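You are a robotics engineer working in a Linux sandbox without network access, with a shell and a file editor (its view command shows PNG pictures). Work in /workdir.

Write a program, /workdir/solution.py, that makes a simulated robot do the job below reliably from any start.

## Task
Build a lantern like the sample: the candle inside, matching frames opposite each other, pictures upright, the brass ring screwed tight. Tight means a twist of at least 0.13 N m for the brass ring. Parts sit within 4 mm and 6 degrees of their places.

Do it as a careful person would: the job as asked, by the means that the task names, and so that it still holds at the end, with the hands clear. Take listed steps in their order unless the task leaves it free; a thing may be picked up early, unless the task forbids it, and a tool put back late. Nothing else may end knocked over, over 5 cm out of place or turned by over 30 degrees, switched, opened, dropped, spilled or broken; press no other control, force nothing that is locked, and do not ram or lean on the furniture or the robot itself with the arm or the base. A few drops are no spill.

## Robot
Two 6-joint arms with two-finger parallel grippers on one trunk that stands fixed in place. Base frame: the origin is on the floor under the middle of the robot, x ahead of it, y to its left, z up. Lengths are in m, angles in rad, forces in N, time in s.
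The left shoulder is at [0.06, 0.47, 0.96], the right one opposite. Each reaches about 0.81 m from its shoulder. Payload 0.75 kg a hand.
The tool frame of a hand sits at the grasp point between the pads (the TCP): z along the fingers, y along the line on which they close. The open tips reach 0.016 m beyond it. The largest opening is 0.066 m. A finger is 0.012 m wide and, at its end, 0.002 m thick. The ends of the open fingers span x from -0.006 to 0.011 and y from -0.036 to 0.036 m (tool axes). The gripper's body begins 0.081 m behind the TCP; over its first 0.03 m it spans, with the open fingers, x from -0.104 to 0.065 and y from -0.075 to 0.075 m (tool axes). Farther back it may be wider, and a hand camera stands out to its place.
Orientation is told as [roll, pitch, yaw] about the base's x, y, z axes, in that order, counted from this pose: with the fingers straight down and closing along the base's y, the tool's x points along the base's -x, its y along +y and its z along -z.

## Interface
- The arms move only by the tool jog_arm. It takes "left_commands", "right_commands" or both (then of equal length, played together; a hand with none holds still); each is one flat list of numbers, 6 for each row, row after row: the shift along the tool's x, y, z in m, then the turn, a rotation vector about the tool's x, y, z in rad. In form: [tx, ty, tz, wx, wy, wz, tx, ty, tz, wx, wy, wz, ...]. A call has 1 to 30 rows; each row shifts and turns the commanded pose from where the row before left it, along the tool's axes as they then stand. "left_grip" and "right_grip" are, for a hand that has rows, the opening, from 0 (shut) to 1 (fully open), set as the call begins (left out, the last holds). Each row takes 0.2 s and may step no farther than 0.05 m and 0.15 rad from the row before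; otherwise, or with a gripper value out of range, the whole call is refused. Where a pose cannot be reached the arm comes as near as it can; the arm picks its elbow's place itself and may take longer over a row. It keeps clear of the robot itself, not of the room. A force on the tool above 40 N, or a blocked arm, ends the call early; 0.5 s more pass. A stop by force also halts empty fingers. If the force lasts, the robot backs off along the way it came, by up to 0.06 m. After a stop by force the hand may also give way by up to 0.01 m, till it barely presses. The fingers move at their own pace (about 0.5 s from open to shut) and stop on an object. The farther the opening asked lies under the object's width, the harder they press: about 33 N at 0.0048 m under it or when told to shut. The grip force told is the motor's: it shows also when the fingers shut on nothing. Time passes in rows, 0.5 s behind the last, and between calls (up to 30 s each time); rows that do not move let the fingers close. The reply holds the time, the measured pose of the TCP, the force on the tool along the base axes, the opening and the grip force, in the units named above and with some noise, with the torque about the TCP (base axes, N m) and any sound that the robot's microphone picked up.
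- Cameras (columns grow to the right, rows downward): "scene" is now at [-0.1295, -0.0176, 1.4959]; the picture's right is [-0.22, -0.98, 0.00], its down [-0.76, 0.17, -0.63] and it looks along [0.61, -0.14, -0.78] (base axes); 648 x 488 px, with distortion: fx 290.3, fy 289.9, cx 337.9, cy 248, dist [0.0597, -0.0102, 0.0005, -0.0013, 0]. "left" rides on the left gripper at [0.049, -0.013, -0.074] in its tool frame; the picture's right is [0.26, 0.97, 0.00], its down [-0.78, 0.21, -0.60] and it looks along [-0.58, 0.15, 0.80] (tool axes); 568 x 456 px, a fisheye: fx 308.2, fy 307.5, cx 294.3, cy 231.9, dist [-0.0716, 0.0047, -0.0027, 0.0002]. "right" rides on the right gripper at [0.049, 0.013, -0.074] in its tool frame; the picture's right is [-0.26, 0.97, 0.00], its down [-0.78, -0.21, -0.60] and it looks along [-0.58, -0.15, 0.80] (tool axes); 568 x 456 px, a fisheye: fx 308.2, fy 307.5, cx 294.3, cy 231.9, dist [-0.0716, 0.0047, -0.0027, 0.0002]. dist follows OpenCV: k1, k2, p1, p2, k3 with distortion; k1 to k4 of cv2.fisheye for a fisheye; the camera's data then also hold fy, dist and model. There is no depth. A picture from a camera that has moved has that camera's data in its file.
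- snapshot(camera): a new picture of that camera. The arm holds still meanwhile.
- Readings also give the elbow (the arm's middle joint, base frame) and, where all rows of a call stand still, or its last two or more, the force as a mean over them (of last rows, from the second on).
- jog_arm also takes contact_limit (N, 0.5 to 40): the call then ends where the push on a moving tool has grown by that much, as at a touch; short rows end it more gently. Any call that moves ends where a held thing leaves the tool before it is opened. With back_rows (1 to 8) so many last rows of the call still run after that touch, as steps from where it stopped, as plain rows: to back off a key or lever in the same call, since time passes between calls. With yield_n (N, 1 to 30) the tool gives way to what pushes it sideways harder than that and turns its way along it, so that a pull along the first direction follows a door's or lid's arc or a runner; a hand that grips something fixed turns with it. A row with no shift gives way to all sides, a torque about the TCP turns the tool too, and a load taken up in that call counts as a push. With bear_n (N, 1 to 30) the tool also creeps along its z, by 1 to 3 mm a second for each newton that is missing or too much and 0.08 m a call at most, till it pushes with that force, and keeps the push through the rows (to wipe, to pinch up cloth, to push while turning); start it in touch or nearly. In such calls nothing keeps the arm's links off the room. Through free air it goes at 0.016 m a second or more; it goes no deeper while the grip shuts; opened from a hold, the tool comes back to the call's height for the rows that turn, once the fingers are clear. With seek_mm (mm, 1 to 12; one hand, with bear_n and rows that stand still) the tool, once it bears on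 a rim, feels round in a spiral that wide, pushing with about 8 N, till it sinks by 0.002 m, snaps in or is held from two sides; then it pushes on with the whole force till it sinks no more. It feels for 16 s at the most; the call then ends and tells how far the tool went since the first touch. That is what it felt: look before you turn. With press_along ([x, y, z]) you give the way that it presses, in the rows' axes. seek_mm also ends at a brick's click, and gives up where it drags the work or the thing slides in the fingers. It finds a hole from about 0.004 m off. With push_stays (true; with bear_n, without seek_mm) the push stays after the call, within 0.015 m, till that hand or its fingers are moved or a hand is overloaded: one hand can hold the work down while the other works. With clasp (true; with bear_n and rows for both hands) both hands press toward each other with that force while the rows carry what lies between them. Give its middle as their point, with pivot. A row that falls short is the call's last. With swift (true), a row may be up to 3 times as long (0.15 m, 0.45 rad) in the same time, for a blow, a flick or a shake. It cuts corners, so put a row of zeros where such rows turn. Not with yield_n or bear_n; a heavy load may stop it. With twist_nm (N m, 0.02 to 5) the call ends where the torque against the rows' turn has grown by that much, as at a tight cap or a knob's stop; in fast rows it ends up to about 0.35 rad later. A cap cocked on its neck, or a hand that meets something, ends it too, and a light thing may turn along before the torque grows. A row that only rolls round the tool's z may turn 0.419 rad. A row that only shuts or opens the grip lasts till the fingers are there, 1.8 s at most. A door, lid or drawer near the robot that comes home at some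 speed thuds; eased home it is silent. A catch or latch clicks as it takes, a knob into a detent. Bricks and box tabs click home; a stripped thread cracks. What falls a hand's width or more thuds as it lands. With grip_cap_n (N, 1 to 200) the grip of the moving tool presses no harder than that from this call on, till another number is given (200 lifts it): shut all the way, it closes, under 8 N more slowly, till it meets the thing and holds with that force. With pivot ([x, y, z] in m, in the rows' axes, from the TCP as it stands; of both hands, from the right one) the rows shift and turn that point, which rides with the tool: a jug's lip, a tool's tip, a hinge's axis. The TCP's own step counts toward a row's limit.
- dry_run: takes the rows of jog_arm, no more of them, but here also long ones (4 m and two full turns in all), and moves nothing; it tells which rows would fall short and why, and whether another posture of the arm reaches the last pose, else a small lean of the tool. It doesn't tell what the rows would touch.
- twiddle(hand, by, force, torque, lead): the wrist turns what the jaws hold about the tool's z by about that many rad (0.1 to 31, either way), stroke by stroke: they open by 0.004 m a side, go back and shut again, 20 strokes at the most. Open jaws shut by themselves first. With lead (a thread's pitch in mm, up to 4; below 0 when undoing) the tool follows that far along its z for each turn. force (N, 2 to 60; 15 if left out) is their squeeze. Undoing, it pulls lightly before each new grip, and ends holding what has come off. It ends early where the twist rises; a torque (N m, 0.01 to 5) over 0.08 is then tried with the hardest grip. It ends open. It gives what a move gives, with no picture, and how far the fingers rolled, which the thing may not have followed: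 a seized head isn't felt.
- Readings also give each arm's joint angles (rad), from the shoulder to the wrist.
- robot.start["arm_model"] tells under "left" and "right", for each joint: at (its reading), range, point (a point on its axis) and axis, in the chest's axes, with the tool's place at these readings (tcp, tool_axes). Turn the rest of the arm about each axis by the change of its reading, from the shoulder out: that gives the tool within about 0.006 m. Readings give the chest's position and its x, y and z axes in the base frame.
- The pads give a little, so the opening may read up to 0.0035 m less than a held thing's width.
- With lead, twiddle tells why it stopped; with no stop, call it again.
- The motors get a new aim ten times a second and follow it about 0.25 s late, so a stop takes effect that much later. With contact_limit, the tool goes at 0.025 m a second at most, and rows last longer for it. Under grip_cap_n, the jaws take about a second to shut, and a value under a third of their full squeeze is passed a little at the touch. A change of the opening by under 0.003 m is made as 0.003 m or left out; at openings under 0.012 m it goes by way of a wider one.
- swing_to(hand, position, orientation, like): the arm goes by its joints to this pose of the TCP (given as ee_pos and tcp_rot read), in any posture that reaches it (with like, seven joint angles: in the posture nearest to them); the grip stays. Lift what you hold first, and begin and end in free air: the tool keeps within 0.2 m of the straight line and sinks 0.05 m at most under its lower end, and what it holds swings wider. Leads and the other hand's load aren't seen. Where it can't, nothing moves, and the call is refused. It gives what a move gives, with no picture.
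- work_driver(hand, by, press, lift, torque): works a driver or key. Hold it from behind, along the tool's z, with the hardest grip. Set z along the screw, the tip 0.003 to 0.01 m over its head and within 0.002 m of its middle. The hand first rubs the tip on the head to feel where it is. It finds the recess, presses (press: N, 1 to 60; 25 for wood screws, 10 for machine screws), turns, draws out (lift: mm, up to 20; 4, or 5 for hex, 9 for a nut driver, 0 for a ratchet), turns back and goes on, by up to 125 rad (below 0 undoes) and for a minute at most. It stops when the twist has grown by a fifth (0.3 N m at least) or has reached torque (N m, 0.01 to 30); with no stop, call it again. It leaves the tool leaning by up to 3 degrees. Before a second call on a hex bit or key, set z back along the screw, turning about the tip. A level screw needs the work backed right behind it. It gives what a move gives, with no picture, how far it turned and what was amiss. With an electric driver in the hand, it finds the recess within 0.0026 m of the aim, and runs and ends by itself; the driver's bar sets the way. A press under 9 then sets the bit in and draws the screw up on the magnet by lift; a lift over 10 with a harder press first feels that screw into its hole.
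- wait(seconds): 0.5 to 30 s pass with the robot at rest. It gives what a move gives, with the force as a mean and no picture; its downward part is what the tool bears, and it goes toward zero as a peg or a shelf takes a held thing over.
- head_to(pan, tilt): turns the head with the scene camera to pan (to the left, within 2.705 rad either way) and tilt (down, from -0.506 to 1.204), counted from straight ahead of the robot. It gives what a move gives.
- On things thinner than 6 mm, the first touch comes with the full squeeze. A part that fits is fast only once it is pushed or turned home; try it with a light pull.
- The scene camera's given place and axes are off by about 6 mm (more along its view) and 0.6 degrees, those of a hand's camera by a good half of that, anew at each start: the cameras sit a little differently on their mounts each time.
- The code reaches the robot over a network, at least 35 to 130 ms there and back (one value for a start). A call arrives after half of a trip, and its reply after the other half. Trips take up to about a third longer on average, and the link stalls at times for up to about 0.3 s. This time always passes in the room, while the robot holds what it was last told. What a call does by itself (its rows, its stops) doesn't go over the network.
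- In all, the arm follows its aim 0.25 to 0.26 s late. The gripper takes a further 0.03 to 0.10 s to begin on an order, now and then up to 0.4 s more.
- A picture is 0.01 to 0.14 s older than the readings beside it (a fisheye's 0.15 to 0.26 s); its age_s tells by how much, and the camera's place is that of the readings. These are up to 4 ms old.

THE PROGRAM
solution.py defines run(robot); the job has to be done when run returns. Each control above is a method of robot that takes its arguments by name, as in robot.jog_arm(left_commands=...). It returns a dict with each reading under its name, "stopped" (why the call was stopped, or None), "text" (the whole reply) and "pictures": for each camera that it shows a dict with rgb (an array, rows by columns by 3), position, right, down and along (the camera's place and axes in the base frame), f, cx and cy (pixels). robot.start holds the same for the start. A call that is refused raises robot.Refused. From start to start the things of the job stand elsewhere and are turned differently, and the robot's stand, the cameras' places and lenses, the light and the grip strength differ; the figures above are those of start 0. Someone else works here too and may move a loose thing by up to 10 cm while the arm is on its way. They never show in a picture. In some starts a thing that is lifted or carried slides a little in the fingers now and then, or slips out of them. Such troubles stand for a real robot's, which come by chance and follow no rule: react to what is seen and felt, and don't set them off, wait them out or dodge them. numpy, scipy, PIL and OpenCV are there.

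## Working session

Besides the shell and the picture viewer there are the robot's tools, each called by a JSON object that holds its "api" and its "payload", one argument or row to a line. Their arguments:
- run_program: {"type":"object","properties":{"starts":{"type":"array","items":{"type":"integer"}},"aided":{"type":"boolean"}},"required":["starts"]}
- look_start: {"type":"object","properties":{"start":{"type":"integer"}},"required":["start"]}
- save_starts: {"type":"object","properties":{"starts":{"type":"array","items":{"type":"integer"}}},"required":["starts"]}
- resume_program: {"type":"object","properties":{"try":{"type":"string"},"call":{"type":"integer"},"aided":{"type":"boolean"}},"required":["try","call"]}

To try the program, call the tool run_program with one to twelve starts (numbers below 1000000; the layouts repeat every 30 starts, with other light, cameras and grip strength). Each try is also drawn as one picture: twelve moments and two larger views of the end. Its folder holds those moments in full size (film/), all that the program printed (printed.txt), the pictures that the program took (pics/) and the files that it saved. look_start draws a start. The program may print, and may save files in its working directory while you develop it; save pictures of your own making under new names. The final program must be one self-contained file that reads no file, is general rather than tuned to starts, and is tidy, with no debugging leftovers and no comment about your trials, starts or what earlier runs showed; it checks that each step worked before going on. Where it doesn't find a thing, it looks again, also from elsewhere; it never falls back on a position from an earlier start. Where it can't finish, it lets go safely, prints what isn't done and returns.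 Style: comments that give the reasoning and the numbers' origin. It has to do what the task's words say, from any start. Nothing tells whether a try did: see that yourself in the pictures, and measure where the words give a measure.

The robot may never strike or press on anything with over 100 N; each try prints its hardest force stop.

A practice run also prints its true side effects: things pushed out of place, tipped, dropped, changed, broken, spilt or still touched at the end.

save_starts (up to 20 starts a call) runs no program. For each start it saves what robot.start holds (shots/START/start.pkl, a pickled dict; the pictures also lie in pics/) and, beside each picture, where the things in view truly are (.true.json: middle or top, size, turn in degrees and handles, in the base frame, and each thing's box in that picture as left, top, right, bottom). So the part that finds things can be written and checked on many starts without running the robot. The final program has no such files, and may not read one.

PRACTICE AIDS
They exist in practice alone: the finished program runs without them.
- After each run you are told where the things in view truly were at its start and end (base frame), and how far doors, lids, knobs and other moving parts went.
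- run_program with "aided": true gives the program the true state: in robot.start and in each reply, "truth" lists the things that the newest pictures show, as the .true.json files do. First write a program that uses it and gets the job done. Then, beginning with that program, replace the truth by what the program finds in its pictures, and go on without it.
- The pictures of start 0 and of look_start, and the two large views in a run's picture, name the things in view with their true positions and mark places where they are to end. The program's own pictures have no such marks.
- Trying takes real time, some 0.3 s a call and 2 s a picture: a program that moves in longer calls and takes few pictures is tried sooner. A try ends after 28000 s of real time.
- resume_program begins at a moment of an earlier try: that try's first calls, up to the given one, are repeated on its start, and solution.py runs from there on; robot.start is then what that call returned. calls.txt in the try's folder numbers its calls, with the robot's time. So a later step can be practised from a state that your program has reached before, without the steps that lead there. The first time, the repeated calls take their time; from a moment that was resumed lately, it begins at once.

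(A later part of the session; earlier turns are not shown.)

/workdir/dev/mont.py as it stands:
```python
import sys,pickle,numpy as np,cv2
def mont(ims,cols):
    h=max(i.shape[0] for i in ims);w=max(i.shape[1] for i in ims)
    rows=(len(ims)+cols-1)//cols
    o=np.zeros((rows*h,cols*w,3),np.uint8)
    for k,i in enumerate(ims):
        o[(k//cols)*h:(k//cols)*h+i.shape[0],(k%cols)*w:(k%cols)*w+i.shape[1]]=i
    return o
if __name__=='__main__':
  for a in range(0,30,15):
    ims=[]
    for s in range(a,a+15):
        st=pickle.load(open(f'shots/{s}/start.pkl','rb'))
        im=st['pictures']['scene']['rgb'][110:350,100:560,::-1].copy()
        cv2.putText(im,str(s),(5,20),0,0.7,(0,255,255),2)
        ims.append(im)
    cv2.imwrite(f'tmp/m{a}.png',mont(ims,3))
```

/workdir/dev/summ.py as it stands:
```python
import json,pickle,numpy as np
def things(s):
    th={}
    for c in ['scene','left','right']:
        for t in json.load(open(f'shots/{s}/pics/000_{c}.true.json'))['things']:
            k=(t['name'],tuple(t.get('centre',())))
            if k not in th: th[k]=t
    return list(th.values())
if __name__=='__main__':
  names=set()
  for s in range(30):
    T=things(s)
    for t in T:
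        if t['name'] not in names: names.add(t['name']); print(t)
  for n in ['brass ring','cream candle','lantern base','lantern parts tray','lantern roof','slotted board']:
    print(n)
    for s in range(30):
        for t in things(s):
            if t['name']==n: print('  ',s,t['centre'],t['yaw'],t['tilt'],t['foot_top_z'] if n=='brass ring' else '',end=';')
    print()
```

View /workdir/tmp/m15.png

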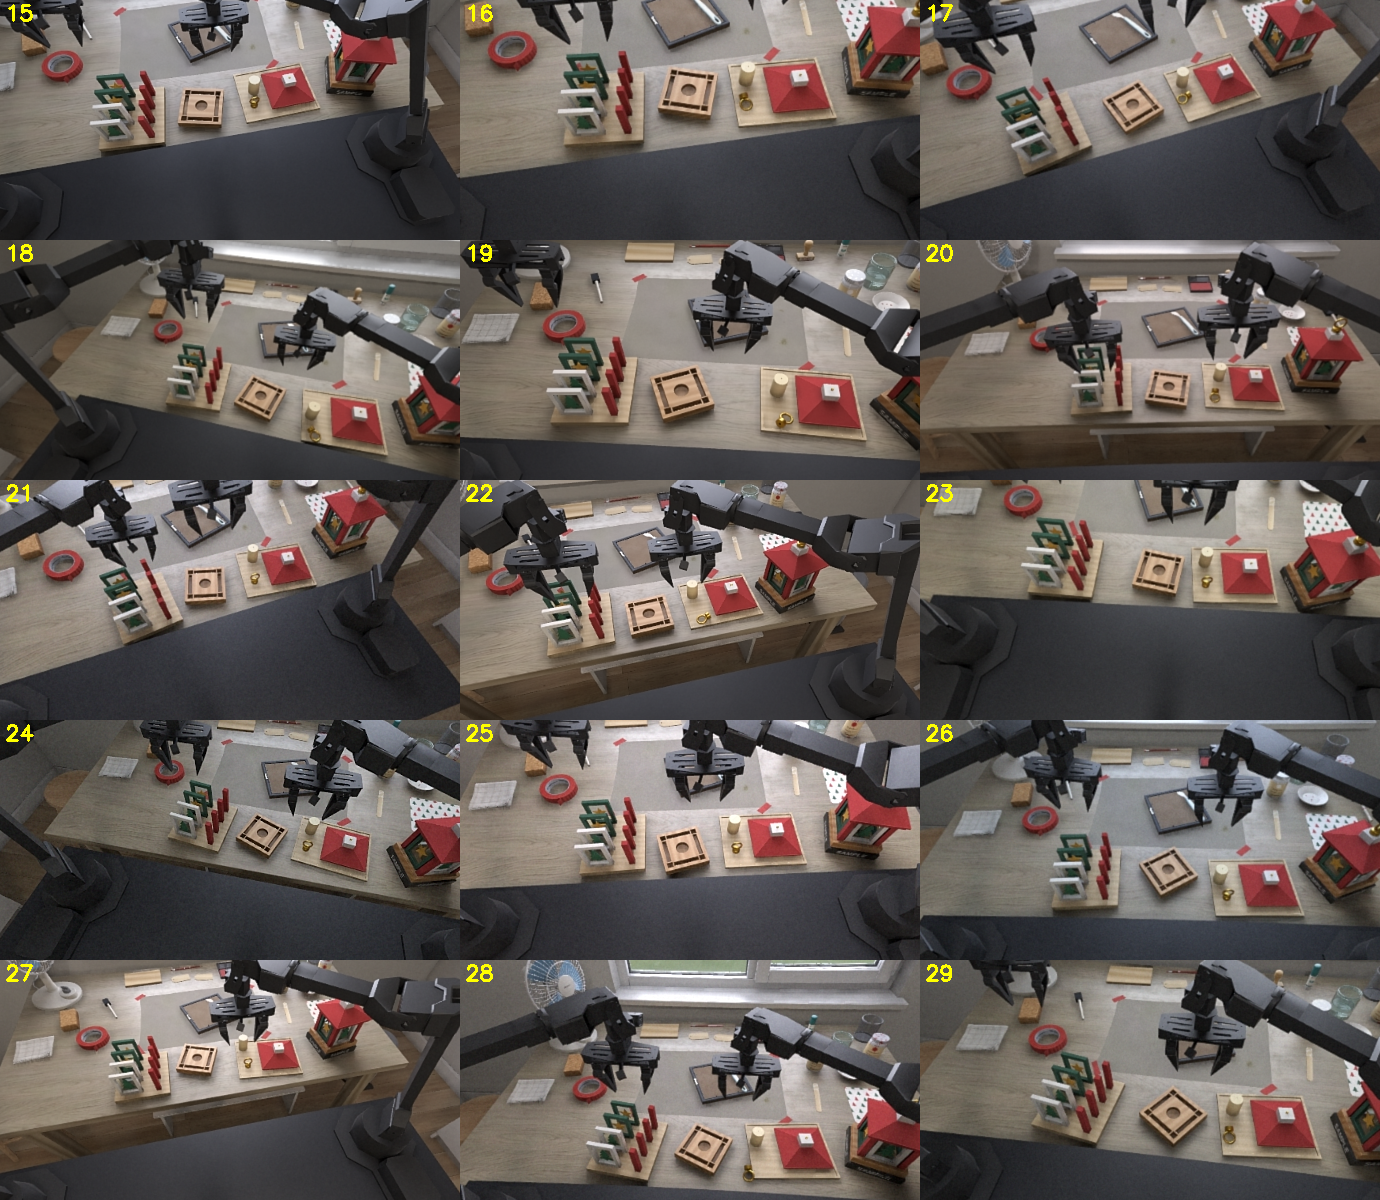

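```bash
cd /workdir; cat > dev/xlib.py <<'E'
import numpy as np, pickle, cv2, time
from scipy.spatial.transform import Rotation as Rot
R0=np.diag([-1.,1,-1])
def rpy2R(r): return Rot.from_euler('xyz',r).as_matrix()@R0
def R2rpy(R): return Rot.from_matrix(R@R0.T).as_euler('xyz')
def rv(v): return Rot.from_rotvec(v).as_matrix()
def lg(R): return Rot.from_matrix(R).as_rotvec()
def Rz(a): return rv([0,0,a])
np.set_printoptions(precision=4,suppress=True,linewidth=160)
class X:
    def __init__(s,robot):
        s.r=robot; s.last=robot.start; s.log=[]
        s.cmd={h:s.pose(h) for h in('left','right')}
    def pose(s,h): return np.array(s.last[h+'_ee_pos'],float),rpy2R(s.last[h+'_tcp_rot'])
    def call(s,name,**k):
        r=getattr(s.r,name)(**k); 
        s.log.append((name,k,r))
        if 'left_ee_pos' in r: s.last=r
        return r
    def rows(s,h,p,R,step=0.03,rstep=0.12):
        p0,Ra=s.cmd[h]; w=lg(Ra.T@R)
        n=max(1,int(np.ceil(max(np.linalg.norm(p-p0)/step,np.linalg.norm(w)/rstep))))
        out=[];Rc=Ra
        for i in range(n):
            out.append(list(Rc.T@(p-p0)/n)+list(w/n)); Rc=Rc@rv(w/n)
        return out
    def move(s,h,p,R,grip=None,step=0.03,hold=0,**k):
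        p=np.array(p,float)
        rows=s.rows(h,p,R,step)+[[0]*6]*hold
        for i in range(0,len(rows),30):
            kk=dict(k); kk[h+'_commands']=[float(x) for r in rows[i:i+30] for x in r]
            if grip is not None: kk[h+'_grip']=grip
            r=s.call('jog_arm',**kk)
            if r['stopped']: print('STOPPED',r['stopped']); break
        s.cmd[h]=(p,R)
        q,Q=s.pose(h)
        print(h,'t',r['time_s'],'cmd',p,'err mm',(q-p)*1000,'rot deg',np.degrees(lg(Q@R.T)),'F',r[h+'_ft_force'],'pics',list(r.get('pictures',{})))
        return r
    def snap(s,c):
        return s.call('snapshot',camera=c)
    def save(s): pickle.dump((s.r.start,s.log),open('log.pkl','wb'))
def find(tr,name):
    tr=tr['things'] if isinstance(tr,dict) else tr
    return [t for t in tr if t['name']==name]
E
cat > dev/e1.py <<'E'
def run(robot):
    x=X(robot)
    try:
        tr=robot.start['truth']
        print(type(tr), tr if isinstance(tr,list) else tr.keys())
        b=np.array([0.422,-0.083,0.776])
        r=x.move('left',[0.35,0.25,1.02],R0); print(r['text']); print(r.keys())
        r=x.move('right',b+[0,0,0.15],R0); r=x.snap('right'); print(r['text']); print(r.keys()); print(r['truth'])
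        x.move('right',b+[0,0,0.08],R0); x.snap('right')
        x.move('right',b+[-0.03,0,0.04],R0); x.snap('right')
        x.move('right',b+[0.02,0,0.08],rv([0,0.5,0])@R0); x.snap('right')
        x.move('right',b+[0,0,0.15],R0)
        x.move('right',[0.37,-0.266,0.87],R0); x.snap('right')
        x.move('right',[0.36,-0.266,0.83],R0); x.snap('right')
        x.move('right',[0.40,-0.39,0.87],R0); x.snap('right')
        x.move('right',[0.43,-0.39,0.86],rv([0,0.4,0])@R0); x.snap('right')
        x.move('right',[0.43,-0.39,0.95],R0)
        x.move('right',[0.43,-0.48,0.93],Rz(-1.0)@rv([0,-0.5,0])@R0); x.snap('right')
        x.move('left',[0.37,0.09,0.91],R0); x.snap('left')
        x.move('left',[0.34,0.18,0.91],R0); x.snap('left')
        x.move('left',[0.44,0.14,0.93],rv([0,0.4,0])@R0); x.snap('left')
        x.call('head_to',pan=-0.6,tilt=0.8); x.snap('scene')
    finally: x.save()
E
cat dev/xlib.py dev/e1.py > solution.py
```

```text
(no output)
```

{"api": "run_program", "payload": {
  "starts": [0],
  "aided": true
}}

```text
start 0: the program ran to its end; ended at 26 s after 29 calls; force stops 0; side effects: none; picture: runs/003_start0/film.png
truly, at the start (base frame, m): lantern base middle [0.422, -0.083, 0.763], turned 156.0 degrees; square post middle [0.377, 0.089, 0.815], turned -82.0 degrees; tree frame middle [0.365, 0.181, 0.814], turned -82.0 degrees; square post middle [0.429, 0.096, 0.815], turned -82.0 degrees; tree frame middle [0.416, 0.188, 0.814], turned -82.0 degrees; square post middle [0.48, 0.103, 0.815], turned -82.0 degrees; star frame middle [0.468, 0.195, 0.814], turned -82.0 degrees; square post middle [0.532, 0.11, 0.815], turned -82.0 degrees; star frame middle [0.52, 0.202, 0.814], turned -82.0 degrees; cream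 candle middle [0.471, -0.267, 0.786], turned -91.0 degrees; lantern roof middle [0.43, -0.392, 0.789], turned -91.0 degrees; brass ring middle [0.391, -0.266, 0.78], turned -91.0 degrees; slotted board middle [0.447, 0.157, 0.759], turned -82.0 degrees; masking tape scrap middle [0.593, 0.171, 0.752], turned -155.0 degrees; lantern parts tray middle [0.43, -0.352, 0.755], turned -91.0 degrees
truly, at the end (base frame, m): lantern base middle [0.422, -0.083, 0.763], turned 156.0 degrees; square post middle [0.377, 0.089, 0.815], turned -82.0 degrees; tree frame middle [0.365, 0.181, 0.814], turned -82.0 degrees; square post middle [0.429, 0.096, 0.815], turned -82.0 degrees; tree frame middle [0.416, 0.188, 0.814], turned -82.0 degrees; square post middle [0.48, 0.103, 0.815], turned -82.0 degrees; star frame middle [0.468, 0.195, 0.814], turned -82.0 degrees; square post middle [0.532, 0.11, 0.815], turned -82.0 degrees; star frame middle [0.52, 0.202, 0.814], turned -82.0 degrees; cream candle middle [0.471, -0.267, 0.786], turned -91.0 degrees; lantern roof middle [0.43, -0.392, 0.789], turned -91.0 degrees; brass ring middle [0.391, -0.266, 0.78], turned -91.0 degrees; sample lantern middle [0.438, -0.594, 0.877], turned -90.0 degrees; slotted board middle [0.447, 0.157, 0.759], turned -82.0 degrees; lantern parts tray middle [0.43, -0.352, 0.755], turned -91.0 degrees; masking tape scrap middle [0.593, 0.171, 0.752], turned -155.0 degrees
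foot_top_z': [0.756, 0.816]}, {'name': 'lantern roof', 'centre': [0.43, -0.392, 0.789], 'size': [0.146, 0.146, 0.066], 'yaw': -91.0, 'tilt': 0, 'foot_top_z': [0.756, 0.822]}, {'name': 'brass ring', 'centre': [0.391, -0.266, 0.78], 'size': [0.038, 0.024, 0.048], 'yaw': -91.0, 'tilt': 0, 'foot_top_z': [0.756, 0.804]}, {'name': 'slotted board', 'centre': [0.447, 0.157, 0.759], 'size': [0.19, 0.21, 0.018], 'yaw': -82.0, 'tilt': 0, 'foot_top_z': [0.75, 0.768]}, {'name': 'lantern parts tray', 'centre': [0.43, -0.352, 0.755], 'size': [0.25, 0.2, 0.01], 'yaw': -91.0, 'tilt': 0, 'foot_top_z': [0.75, 0.76]}, {'name': 'masking tape scrap', 'centre': [0.593, 0.171, 0.752], 'size': [0.062, 0.02, 0.001], 'yaw': -155.0, 'tilt': 0, 'foot_top_z': [0.749, 0.755]}, {'name': 'masking tape scrap', 'centre': [0.576, -0.368, 0.751], 'size': [0.053, 0.023, 0.001], 'yaw': 131.0, 'tilt': 0, 'foot_top_z': [0.75, 0.752]}]
right t 5.1 cmd [ 0.422 -0.083  0.856] err mm [1.  2.  7.7] rot deg [ 0.4579 -0.173  -0.2858] F [1.3, 0.8, 3.0] pics []
right t 6.2 cmd [ 0.392 -0.083  0.816] err mm [3.  2.3 3.8] rot deg [ 0.1719 -0.0002 -0.1146] F [1.7, 2.9, 2.2] pics []
right t 7.9 cmd [ 0.442 -0.083  0.856] err mm [-7.2  3.  -0.7] rot deg [ 0.5743 -4.1811  0.0045] F [-4.9, -4.5, 0.6] pics []
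right t 9.5 cmd [ 0.422 -0.083  0.926] err mm [-11.4  -1.4 -25. ] rot deg [-1.4896 -1.6042 -0.0209] F [5.5, 7.5, -0.9] pics []
right t 11.6 cmd [ 0.37  -0.266  0.87 ] err mm [ -7.4   3.5 -19.2] rot deg [-0.5156 -2.4064 -0.0108] F [5.7, 4.2, -0.9] pics []
right t 12.6 cmd [ 0.36  -0.266  0.83 ] err mm [-2.8  3.3 -5.2] rot deg [ 0.9086 -3.8979 -0.1979] F [1.4, 0.9, 3.5] pics []
right t 14.2 cmd [ 0.4  -0.39  0.87] err mm [-12.1   2.3 -18.3] rot deg [ 0.2292 -2.0053  0.004 ] F [0.4, 0.3, -4.4] pics []
right t 15.6 cmd [ 0.43 -0.39  0.86] err mm [-8.9  3.8 -5. ] rot deg [ 0.6524 -4.009   0.0409] F [-7.5, -0.7, -0.6] pics []
right t 17.1 cmd [ 0.43 -0.39  0.95] err mm [-13.   -0.3 -14.3] rot deg [ 0.6856 -1.8914 -0.1032] F [7.8, 0.9, 0.1] pics []
right t 19.6 cmd [ 0.43 -0.48  0.93] err mm [-8.1  2.3 -6.3] rot deg [ 1.2697 -3.9196  0.0554] F [2.9, 0.0, 2.2] pics []
left t 21.7 cmd [0.37 0.09 0.91] err mm [2.8 1.1 5. ] rot deg [-0.5158 -0.1141 -0.1151] F [-5.6, 6.5, -0.8] pics []
left t 23.1 cmd [0.34 0.18 0.91] err mm [-1.2 -1.7 -8.5] rot deg [ 0.6302  0.9167 -0.005 ] F [5.2, -6.0, -1.5] pics []
left t 24.5 cmd [0.44 0.14 0.93] err mm [-0.8 -0.7  2.3] rot deg [-0.6369 -0.7432 -0.0228] F [-9.7, 6.5, -2.7] pics []
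```

```bash
cd /workdir; ls -R runs/003_start0 | head -70; cut -c1-700 runs/003_start0/printed.txt | head -70; cat runs/003_start0/calls.txt | cut -c1-200| head
```

```text
runs/003_start0:
calls.txt
film
film.png
log.pkl
pics
printed.txt
solution.py

runs/003_start0/film:
00_0s.png
01_5s.png
02_5s.png
03_12s.png
04_12s.png
05_17s.png
06_17s.png
07_23s.png
08_23s.png
09_26s.png
10_26s.png
11_26s.png

runs/003_start0/pics:
000_left.json
000_left.png
000_right.json
000_right.png
000_scene.json
000_scene.png
003_right.json
003_right.png
006_right.json
006_right.png
008_right.json
008_right.png
010_right.json
010_right.png
014_right.json
014_right.png
016_right.json
016_right.png
018_right.json
018_right.png
020_right.json
020_right.png
024_right.json
024_right.png
026_left.json
026_left.png
029_left.json
029_left.png
031_left.json
031_left.png
033_scene.json
033_scene.png
<class 'list'> [{'name': 'lantern base', 'centre': [0.422, -0.083, 0.763], 'size': [0.136, 0.136, 0.026], 'yaw': 156.0, 'tilt': 0, 'foot_top_z': [0.75, 0.776]}, {'name': 'square post', 'centre': [0.377, 0.089, 0.815], 'size': [0.016, 0.016, 0.116], 'yaw': -82.0, 'tilt': 0, 'foot_top_z': [0.757, 0.873]}, {'name': 'tree frame', 'centre': [0.365, 0.181, 0.814], 'size': [0.076, 0.012, 0.114], 'yaw': -82.0, 'tilt': 0, 'foot_top_z': [0.757, 0.871]}, {'name': 'square post', 'centre': [0.429, 0.096, 0.815], 'size': [0.016, 0.016, 0.116], 'yaw': -82.0, 'tilt': 0, 'foot_top_z': [0.757, 0.873]}, {'name': 'tree frame', 'centre': [0.416, 0.188, 0.814], 'size': [0.076, 0.012, 0.114], 'yaw': -82.0, 'tilt':
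left t 1.8 cmd [0.35 0.25 1.02] err mm [ 1.7 -2.4 -5.4] rot deg [0.5146 1.0891 0.1097] F [6.1, -4.9, 1.4] pics []
time_s: 1.8
left_ee_pos: [0.3517, 0.2476, 1.0146]
left_tcp_rot: [0.009, 0.019, 0.002]
left_ft_force: [6.1, -4.9, 1.4]
left_ft_torque: [0.15, 0.11, 0.03]
left_gripper_width: 0.0659
left_finger_force: 0.1
left_joint angles: [0.649, 0.047, 0.0, 1.665, 0.005, 1.45, 0.649]
left_elbow: [0.119, 0.4249, 1.257]
right_ee_pos: [0.2611, -0.1268, 1.0896]
right_tcp_rot: [-0.01, 0.005, 0.002]
right_ft_force: [0.9, 1.1, 0.2]
right_ft_torque: [0.01, 0.06, 0.0]
right_gripper_width: 0.0659
right_finger_force: 0.0
right_joint angles: [1.042, 0.147, 0.0, 1.285, -0.002, 1.721, 1.04]
right_elbow: [0.1119, -0.3811, 1.2481]
left joints allow a turn about the tool's z of: [3.665, -2.269]
chest position: [-0.0, 0.0, 0.9601]
chest axes: [[1.0, 0.0, 0.0], [0.0, 1.0, 0.0], [0.0, 0.0, 1.0]]
head pan, tilt: [-0.223, 0.894]
dict_keys(['stopped', 'text', 'time_s', 'left_ee_pos', 'left_tcp_rot', 'left_ft_force', 'left_ft_torque', 'left_gripper_width', 'left_finger_force', 'left_joint angles', 'left_elbow', 'right_ee_pos', 'right_tcp_rot', 'right_ft_force', 'right_ft_torque', 'right_gripper_width', 'right_finger_force', 'right_joint angles', 'right_elbow', "left joints allow a turn about the tool's z of", 'chest position', 'chest axes', 'head pan, tilt', 'truth', 'pictures'])
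right t 3.9 cmd [ 0.422 -0.083  0.926] err mm [-5.3  0.6  2.4] rot deg [-0.1709  0.4015 -0.2859] F [-7.2, -8.2, -1.0] pics []
taken
dict_keys(['stopped', 'text', 'taken', 'truth', 'pictures'])
[{'name': 'lantern base', 'centre': [0.422, -0.083, 0.763], 'size': [0.136, 0.136, 0.026], 'yaw': 156.0, 'tilt': 0, 'foot_top_z': [0.75, 0.776]}, {'name': 'square post', 'centre': [0.377, 0.089, 0.815], 'size': [0.016, 0.016, 0.116], 'yaw': -82.0, 'tilt': 0, 'foot_top_z': [0.757, 0.873]}, {'name': 'tree frame', 'centre': [0.365, 0.181, 0.814], 'size': [0.076, 0.012, 0.114], 'yaw': -82.0, 'tilt': 0, 'foot_top_z': [0.757, 0.871]}, {'name': 'square post', 'centre': [0.429, 0.096, 0.815], 'size': [0.016, 0.016, 0.116], 'yaw': -82.0, 'tilt': 0, 'foot_top_z': [0.757, 0.873]}, {'name': 'tree frame', 'centre': [0.416, 0.188, 0.814], 'size': [0.076, 0.012, 0.114], 'yaw': -82.0, 'tilt': 0, 'foot_top_z
right t 5.1 cmd [ 0.422 -0.083  0.856] err mm [1.  2.  7.7] rot deg [ 0.4579 -0.173  -0.2858] F [1.3, 0.8, 3.0] pics []
right t 6.2 cmd [ 0.392 -0.083  0.816] err mm [3.  2.3 3.8] rot deg [ 0.1719 -0.0002 -0.1146] F [1.7, 2.9, 2.2] pics []
right t 7.9 cmd [ 0.442 -0.083  0.856] err mm [-7.2  3.  -0.7] rot deg [ 0.5743 -4.1811  0.0045] F [-4.9, -4.5, 0.6] pics []
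right t 9.5 cmd [ 0.422 -0.083  0.926] err mm [-11.4  -1.4 -25. ] rot deg [-1.4896 -1.6042 -0.0209] F [5.5, 7.5, -0.9] pics []
right t 11.6 cmd [ 0.37  -0.266  0.87 ] err mm [ -7.4   3.5 -19.2] rot deg [-0.5156 -2.4064 -0.0108] F [5.7, 4.2, -0.9] pics []
right t 12.6 cmd [ 0.36  -0.266  0.83 ] err mm [-2.8  3.3 -5.2] rot deg [ 0.9086 -3.8979 -0.1979] F [1.4, 0.9, 3.5] pics []
right t 14.2 cmd [ 0.4  -0.39  0.87] err mm [-12.1   2.3 -18.3] rot deg [ 0.2292 -2.0053  0.004 ] F [0.4, 0.3, -4.4] pics []
right t 15.6 cmd [ 0.43 -0.39  0.86] err mm [-8.9  3.8 -5. ] rot deg [ 0.6524 -4.009   0.0409] F [-7.5, -0.7, -0.6] pics []
right t 17.1 cmd [ 0.43 -0.39  0.95] err mm [-13.   -0.3 -14.3] rot deg [ 0.6856 -1.8914 -0.1032] F [7.8, 0.9, 0.1] pics []
right t 19.6 cmd [ 0.43 -0.48  0.93] err mm [-8.1  2.3 -6.3] rot deg [ 1.2697 -3.9196  0.0554] F [2.9, 0.0, 2.2] pics []
left t 21.7 cmd [0.37 0.09 0.91] err mm [2.8 1.1 5. ] rot deg [-0.5158 -0.1141 -0.1151] F [-5.6, 6.5, -0.8] pics []
left t 23.1 cmd [0.34 0.18 0.91] err mm [-1.2 -1.7 -8.5] rot deg [ 0.6302  0.9167 -0.005 ] F [5.2, -6.0, -1.5] pics []
left t 24.5 cmd [0.44 0.14 0.93] err mm [-0.8 -0.7  2.3] rot deg [-0.6369 -0.7432 -0.0228] F [-9.7, 6.5, -2.7] pics []
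1 1.8 s jog_arm
2 3.9 s jog_arm
3 4.0 s snapshot
4 5.1 s jog_arm
5 5.2 s snapshot
6 6.2 s jog_arm
7 6.2 s snapshot
8 7.9 s jog_arm
9 7.9 s snapshot
10 9.5 s jog_arm
```

View /workdir/runs/003_start0/film.png

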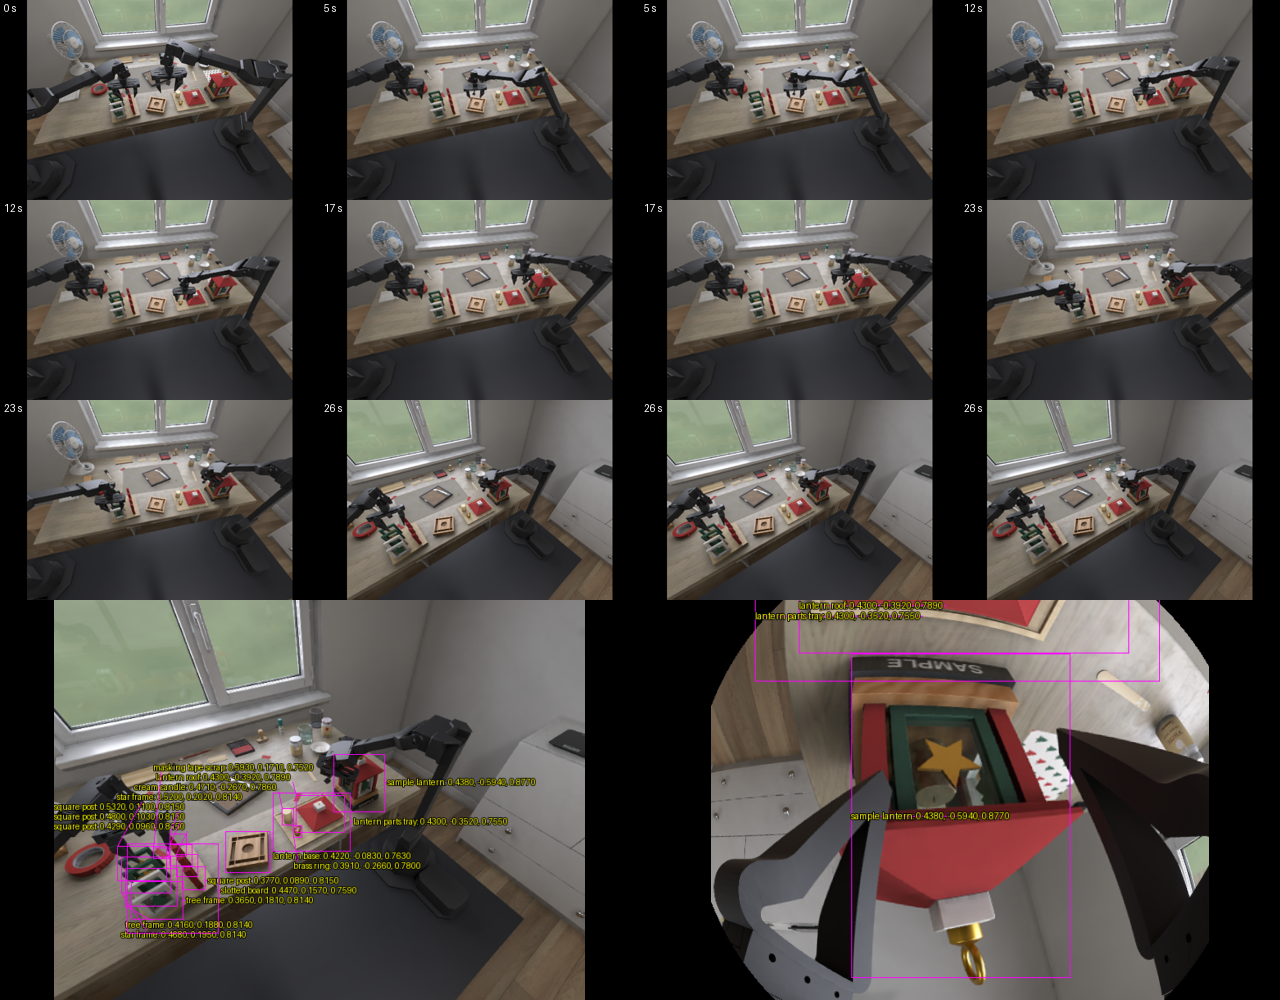

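```bash
cd /workdir; cat > dev/m.py <<'E'
#!/usr/bin/env python3
# usage: m.py out cols scale files...
import sys,cv2,os
sys.path.insert(0,'/workdir/dev')
from mont import mont
out,cols,sc=sys.argv[1],int(sys.argv[2]),float(sys.argv[3])
ims=[]
for f in sys.argv[4:]:
    im=cv2.imread(f); im=cv2.resize(im,None,fx=sc,fy=sc,interpolation=cv2.INTER_CUBIC if sc>1 else cv2.INTER_AREA)
    cv2.putText(im,os.path.basename(f)[:-4],(3,14),0,0.5,(0,255,255),1); ims.append(im)
cv2.imwrite(out,mont(ims,cols))
E
P=runs/003_start0/pics; python3 dev/m.py tmp/a.png 2 1.3 $P/006_right.png $P/008_right.png $P/010_right.png $P/014_right.png;  python3 dev/m.py tmp/b.png 3 1 $P/016_right.png $P/018_right.png $P/020_right.png $P/026_left.png $P/029_left.png $P/031_left.png
```

```text
(no output)
```

View /workdir/tmp/a.png

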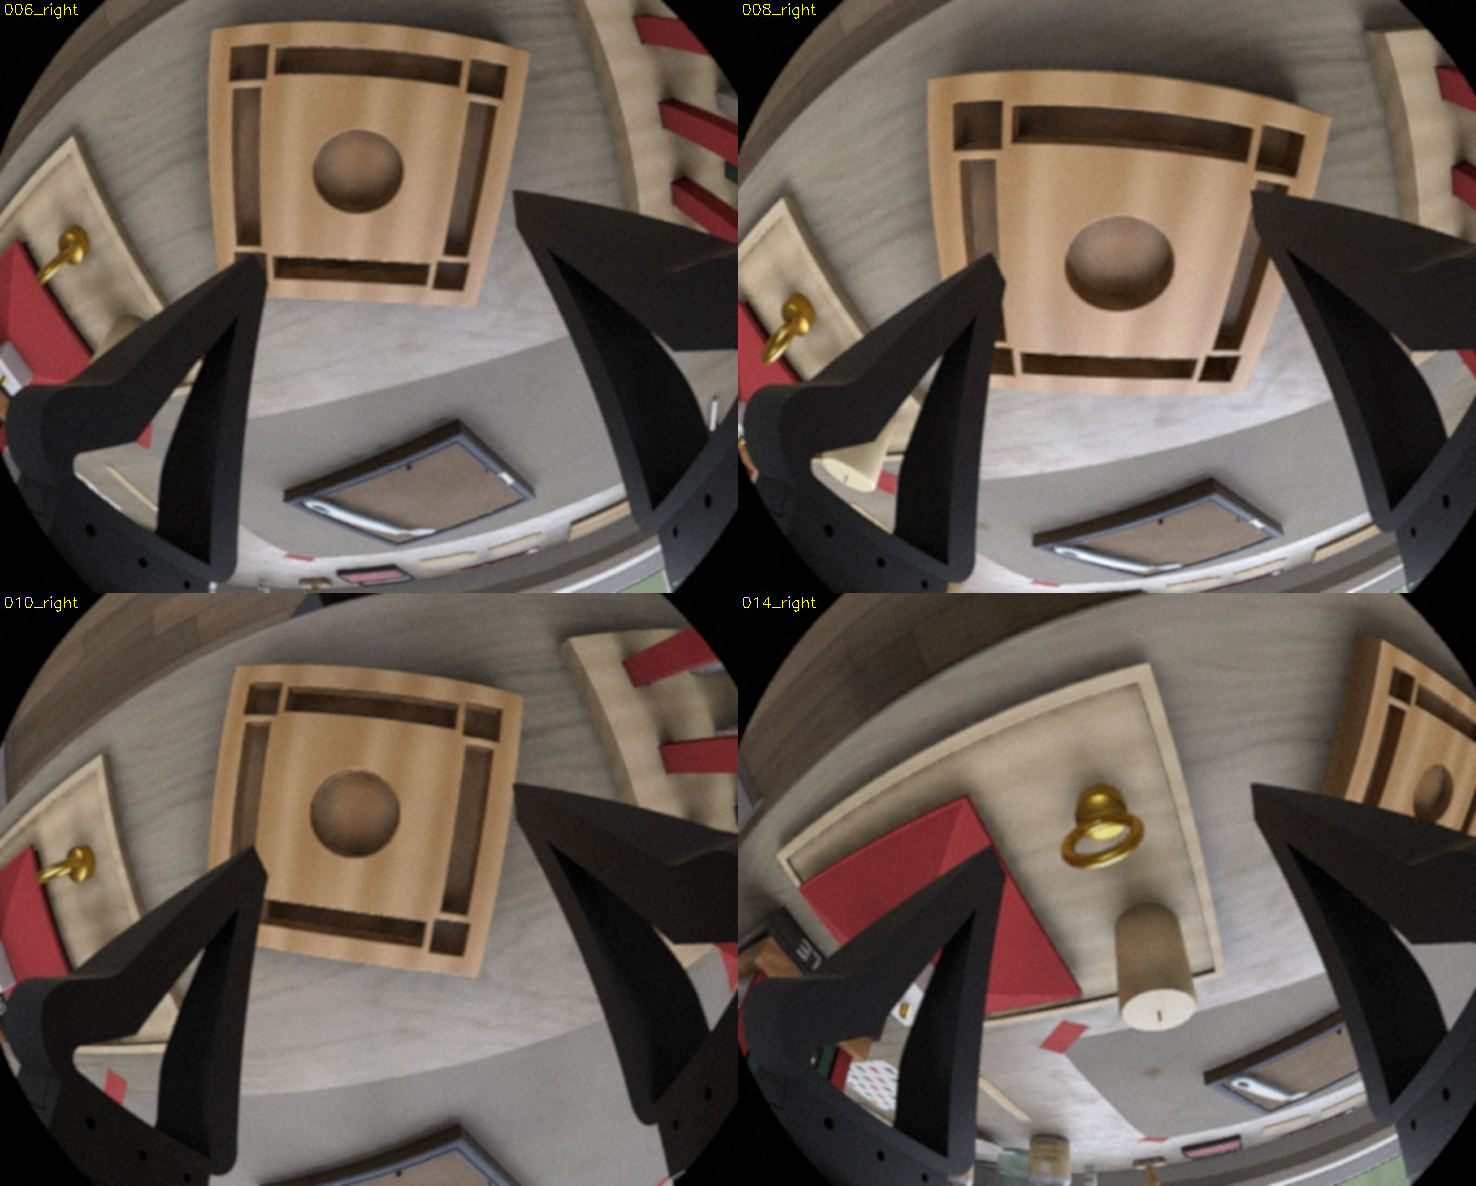

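View /workdir/tmp/b.png

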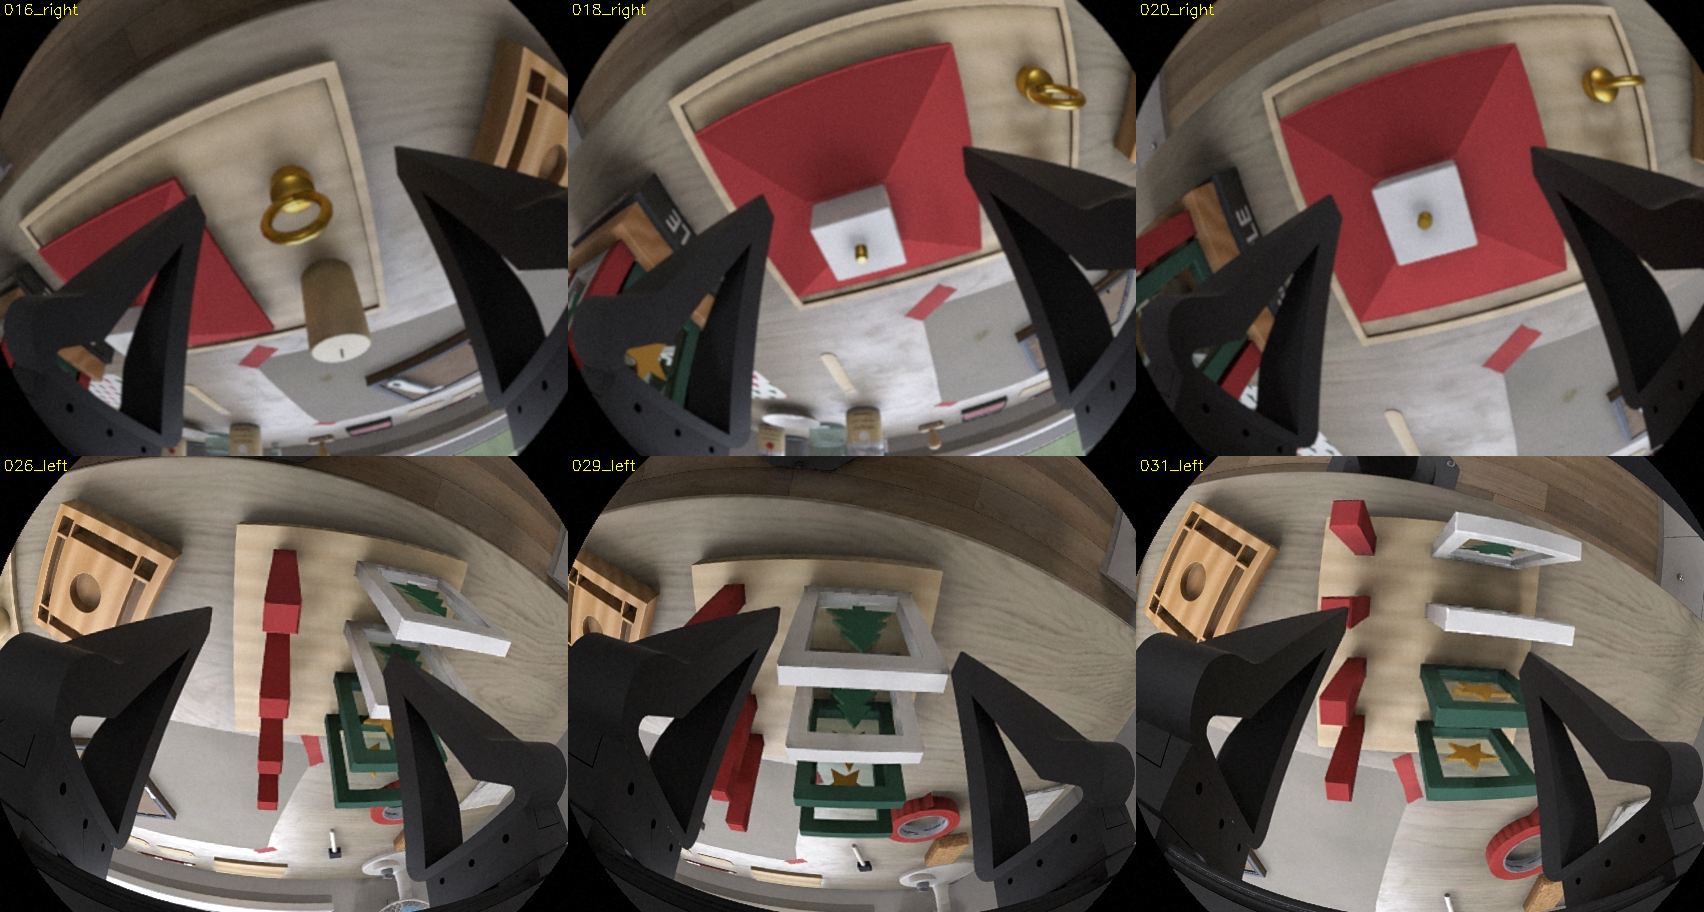

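```bash
cd /workdir
cat > dev/vis0.py <<'E'
import numpy as np, cv2, pickle
from scipy.spatial.transform import Rotation as Rot
from scipy.optimize import least_squares
np.set_printoptions(precision=4,suppress=True,linewidth=170)
def rv(v): return Rot.from_rotvec(v).as_matrix()
def lg(R): return Rot.from_matrix(R).as_rotvec()
class Cam:
    def __init__(s,p):
        s.p=p; s.rgb=p['rgb']; s.pos=np.array(p['position'],float)
        R=np.array([p['right'],p['down'],p['along']],float).T
        u,_,v=np.linalg.svd(R); s.R=u@v
        s.k=np.array(p['dist'],float); s.fish=p['model']=='fisheye'
        s.f=np.array([p['f'],p['fy']]); s.c=np.array([p['cx'],p['cy']])
    def proj(s,P):
        P=np.atleast_2d(P); k=s.k
        if s.fish:
            r=np.hypot(P[:,0],P[:,1])+1e-12; t=np.arctan2(r,P[:,2]); t2=t*t
            d=t*(1+t2*(k[0]+t2*(k[1]+t2*(k[2]+t2*k[3]))))
            return P[:,:2]*(d/r)[:,None]*s.f+s.c
        x,y=P[:,0]/P[:,2],P[:,1]/P[:,2]; r2=x*x+y*y; g=1+r2*(k[0]+r2*(k[1]+r2*k[4]))
        return np.c_[x*g+2*k[2]*x*y+k[3]*(r2+2*x*x),y*g+k[2]*(r2+2*y*y)+2*k[3]*x*y]*s.f+s.c
    def ray(s,uv):
        uv=np.atleast_2d(uv).astype(float); m=(uv-s.c)/s.f; k=s.k
        if s.fish:
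            d=np.hypot(*m.T)+1e-12; t=d.copy()
            for _ in range(12):
                t2=t*t; t=d/(1+t2*(k[0]+t2*(k[1]+t2*(k[2]+t2*k[3]))))
            return np.c_[m*(np.sin(t)/d)[:,None],np.cos(t)]
        x=cv2.undistortPoints(m[:,None],np.eye(3),k)[:,0]; x=np.c_[x,np.ones(len(x))]
        return x/np.linalg.norm(x,axis=1)[:,None]
    def w2c(s,P): return (np.atleast_2d(P)-s.pos)@s.R
def pics(run):
    st,log=pickle.load(open(f'/workdir/runs/{run}/log.pkl','rb'))
    return [Cam(list(r['pictures'].values())[0]) for n,k,r in log if n=='snapshot']
E
cat > tmp/t.py <<'E'
import sys; sys.path.insert(0,'dev')
from vis0 import *
from summ import things
print(set((t['name'],t['tilt']) for s in range(30) for t in things(s) if 'frame' in t['name'] or 'post' in t['name']))
for s in range(30):
    print(s,[t['name'][0] for t in sorted(things(s),key=lambda t:t['centre'][0]) if 'frame' in t['name']],[(t['centre'],t['yaw']) for t in things(s) if 'sample' in t['name']],end=' | ')
C=pics('003_start0'); c=C[2]
uv=np.array([[927-738,79],[1331-738,117],[1246-738,396]])/1.3
c=C[1]; uv=np.array([[212,29],[529,53],[477,306]])/1.3
a=0.068
Rw=rv([0,0,np.radians(156)])
for ci,c in enumerate(C[:4]):
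    P=np.array([[a,a,0],[-a,a,0],[-a,-a,0],[a,-a,0]])@Rw.T+[0.422,-0.083,0.776]
    print(c.proj(c.w2c(P))*1.3)
E
python3 tmp/t.py
```

```text
{('tree frame', 0), ('star frame', 0), ('square post', 0)}
0 ['t', 't', 's', 's'] [] | 1 ['t', 't', 's', 's'] [] | 2 ['t', 't', 's', 's'] [] | 3 ['t', 't', 's', 's'] [] | 4 ['t', 't', 's', 's'] [] | 5 ['t', 't', 's', 's'] [] | 6 ['t', 't', 's', 's'] [] | 7 ['t', 't', 's', 's'] [] | 8 ['t', 't', 's', 's'] [] | 9 ['t', 't', 's', 's'] [] | 10 ['t', 't', 's', 's'] [] | 11 ['t', 't', 's', 's'] [] | 12 ['t', 't', 's', 's'] [([0.427, -0.613, 0.877], -110.0)] | 13 ['t', 't', 's', 's'] [] | 14 ['t', 't', 's', 's'] [] | 15 ['t', 't', 's', 's'] [] | 16 ['t', 't', 's', 's'] [] | 17 ['t', 't', 's', 's'] [] | 18 ['t', 't', 's', 's'] [] | 19 ['t', 't', 's', 's'] [] | 20 ['t', 't', 's', 's'] [] | 21 ['t', 't', 's', 's'] [] | 22 ['t', 't', 's', 's'] [] | 23 ['t', 't', 's', 's'] [] | 24 ['t', 't', 's', 's'] [] | 25 ['t', 't', 's', 's'] [] | 26 ['t', 't', 's', 's'] [] | 27 ['t', 't', 's', 's'] [] | 28 ['t', 't', 's', 's'] [] | 29 ['t', 't', 's', 's'] [] | [[282.9667  26.6475]
 [265.7717 233.961 ]
 [469.5114 261.664 ]
 [521.6891  65.1641]]
[[234.658    8.3587]
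 [225.6344 280.9176]
 [483.8104 312.1156]
 [560.5223  58.6159]]
[[212.4776  70.4843]
 [227.5168 381.405 ]
 [504.4112 410.669 ]
 [623.0515 147.6867]]
[[270.9079  64.7754]
 [226.2099 340.3325]
 [501.7456 400.0442]
 [564.796  113.852 ]]
```

```bash
cd /workdir; cat > tmp/t.py <<'E'
import sys; sys.path.insert(0,'dev')
from vis0 import *
from scipy.ndimage import map_coordinates
from mont import mont
C=pics('003_start0')
a=0.068
Rw=rv([0,0,np.radians(156)])
Q=np.array([[a,a,0],[-a,a,0],[-a,-a,0],[a,-a,0]])
obs={1:{0:(212,29),2:(477,306),3:(529,53)},2:{0:(927-738,79),2:(1246-738,396),3:(1331-738,117)},3:{0:(236,666-593),2:(478,977-593),3:(523,696-593)}}
def base_edges(p):
    a,c,s,l,w,r,cs=p
    E=[]
    def rect(x0,x1,y0,y1,sign,tag):
        P=np.array([[x0,y0,0],[x1,y0,0],[x1,y1,0],[x0,y1,0]])
        for k in range(4):
            Rk=rv([0,0,k*np.pi/2])
            for i in range(4):
                A,B=P[i]@Rk.T,P[(i+1)%4]@Rk.T
                n=14 if tag=='s' and i%2==0 else 5
                for t in np.linspace(.2,.8,n): E.append((A+(B-A)*t,(B-A)/np.linalg.norm(B-A),sign))
    rect(c-s,c+s,c-s,c+s,1,'p'); rect(-l,l,cs-w,cs+w,1,'s')
    for t in np.linspace(0,2*np.pi,40,endpoint=False): E.append((np.array([r*np.cos(t),r*np.sin(t),0]),np.array([-np.sin(t),np.cos(t),0]),1))
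    for k in range(4):
        Rk=rv([0,0,k*np.pi/2])
        for t in np.linspace(-.9,.9,20): E.append((Rk@[a,t*a,0],Rk@[0,1,0],0))
    return np.array([e[0] for e in E]),np.array([e[1] for e in E]),np.array([e[2] for e in E])
p=np.array([.068,.0505,.009,.039,.007,.02,.0505])
poses={}
for ci,o in obs.items():
    c=C[ci]; R=c.R.T@Rw; t=c.w2c([0.422,-0.083,0.776])[0]
    ks=list(o); uv=np.array([o[k] for k in ks])/1.3
    f=lambda x:np.r_[(c.proj(Q[ks]@(rv(x[:3])@R).T+t+x[3:])-uv).ravel(),x[:3]*10]
    x=least_squares(f,np.zeros(6)).x; poses[ci]=(rv(x[:3])@R,t+x[3:])
def meas(c,R,t,p,rng):
    P,D,S=base_edges(p); u=c.proj(P@R.T+t); d=c.proj((P+D*1e-4)@R.T+t)-u; d/=np.linalg.norm(d,axis=1)[:,None]; n=np.c_[-d[:,1],d[:,0]]
    inw=c.proj((P+np.cross([0,0,1],D)*1e-4)@R.T+t)-u; n*=np.sign((n*inw).sum(1))[:,None]
    o=np.arange(-rng,rng+.01,.25); im=c.rgb.astype(float)
    ch=[im[...,0],(im[...,0]-im[...,2])]
    out=[]
    for g in ch:
        g=cv2.GaussianBlur(g,(0,0),.7)
        v=sum(map_coordinates(g,[u[:,1,None]+n[:,1,None]*o+d[:,1,None]*k,u[:,0,None]+n[:,0,None]*o+d[:,0,None]*k],order=3) for k in(-1,0,1))/3
        out.append(np.gradient(v,axis=1)*4)
    g=np.where(S[:,None]==1,-out[0],out[1]); i=g.argmax(1)
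    ok=(g.max(1)>4)&(i>0)&(i<len(o)-1)
    return u+n*o[i][:,None],n,ok
for it,rng in enumerate([6,5,4,3,2.5,2.5]):
    M={ci:meas(C[ci],*poses[ci],p,rng) for ci in obs}
    def f(x):
        P,_,_=base_edges(np.r_[.068,x[:6]]); r=[]
        for j,ci in enumerate(obs):
            R,t=poses[ci]; y=x[6+6*j:12+6*j]; m,n,ok=M[ci]
            r.append(((C[ci].proj(P@(rv(y[:3])@R).T+t+y[3:])-m)*n).sum(1)[ok])
        return np.concatenate(r)
    s=least_squares(f,np.r_[p[1:],np.zeros(18)],loss='cauchy',f_scale=.5,x_scale=.01); x=s.x
    p=np.r_[.068,x[:6]]
    for j,ci in enumerate(obs):
        R,t=poses[ci]; y=x[6+6*j:12+6*j]; poses[ci]=(rv(y[:3])@R,t+y[3:])
    print(p*1000,np.median(abs(s.fun)))
ims=[]
for ci in obs:
    c=C[ci];R,t=poses[ci]
    print('world',(c.R@t+c.pos-[0.422,-0.083,0.776])*1000,np.degrees(lg(c.R@R@Rw.T)))
    g=np.arange(-75,75,.25)/1000; X,Y=np.meshgrid(g,g); u=c.proj(np.c_[X.ravel(),Y.ravel(),0*X.ravel()]@R.T+t).astype(np.float32).reshape(len(g),len(g),2)
    im=cv2.remap(c.rgb,u[...,0],u[...,1],cv2.INTER_CUBIC)[...,::-1].copy()
    for q in base_edges(p)[0]: cv2.circle(im,(int(round(q[0]*4000+300)),int(round(q[1]*4000+300))),1,(0,255,0),-1)
    ims.append(im)
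cv2.imwrite('tmp/a.png',mont(ims,3))
E
python3 tmp/t.py
```

```text
[68.     49.9988  8.3115 38.3178  6.3607 19.5913 49.984 ] 0.1410179772426958
[68.     49.9842  8.3033 38.3181  6.3602 19.6271 49.9782] 0.1617907934916465
[68.     49.9926  8.3103 38.3196  6.3589 19.6326 49.9773] 0.22648700833200752
[68.     49.9872  8.3067 38.3192  6.3597 19.6309 49.9763] 0.21930261478030671
[68.     49.9942  8.3131 38.3201  6.3594 19.6343 49.9786] 0.2267230535765021
[68.     49.9883  8.3067 38.3183  6.3575 19.6331 49.9765] 0.22499361694183198
world [ 1.5163 -8.3582 -4.0247] [-3.2222 -0.2948  3.2372]
world [-4.2643 -4.2507 -4.19  ] [-3.1178 -0.3851  3.6617]
world [ -5.3861 -13.9254  -3.8951] [-3.5457  1.5365  2.7816]
```

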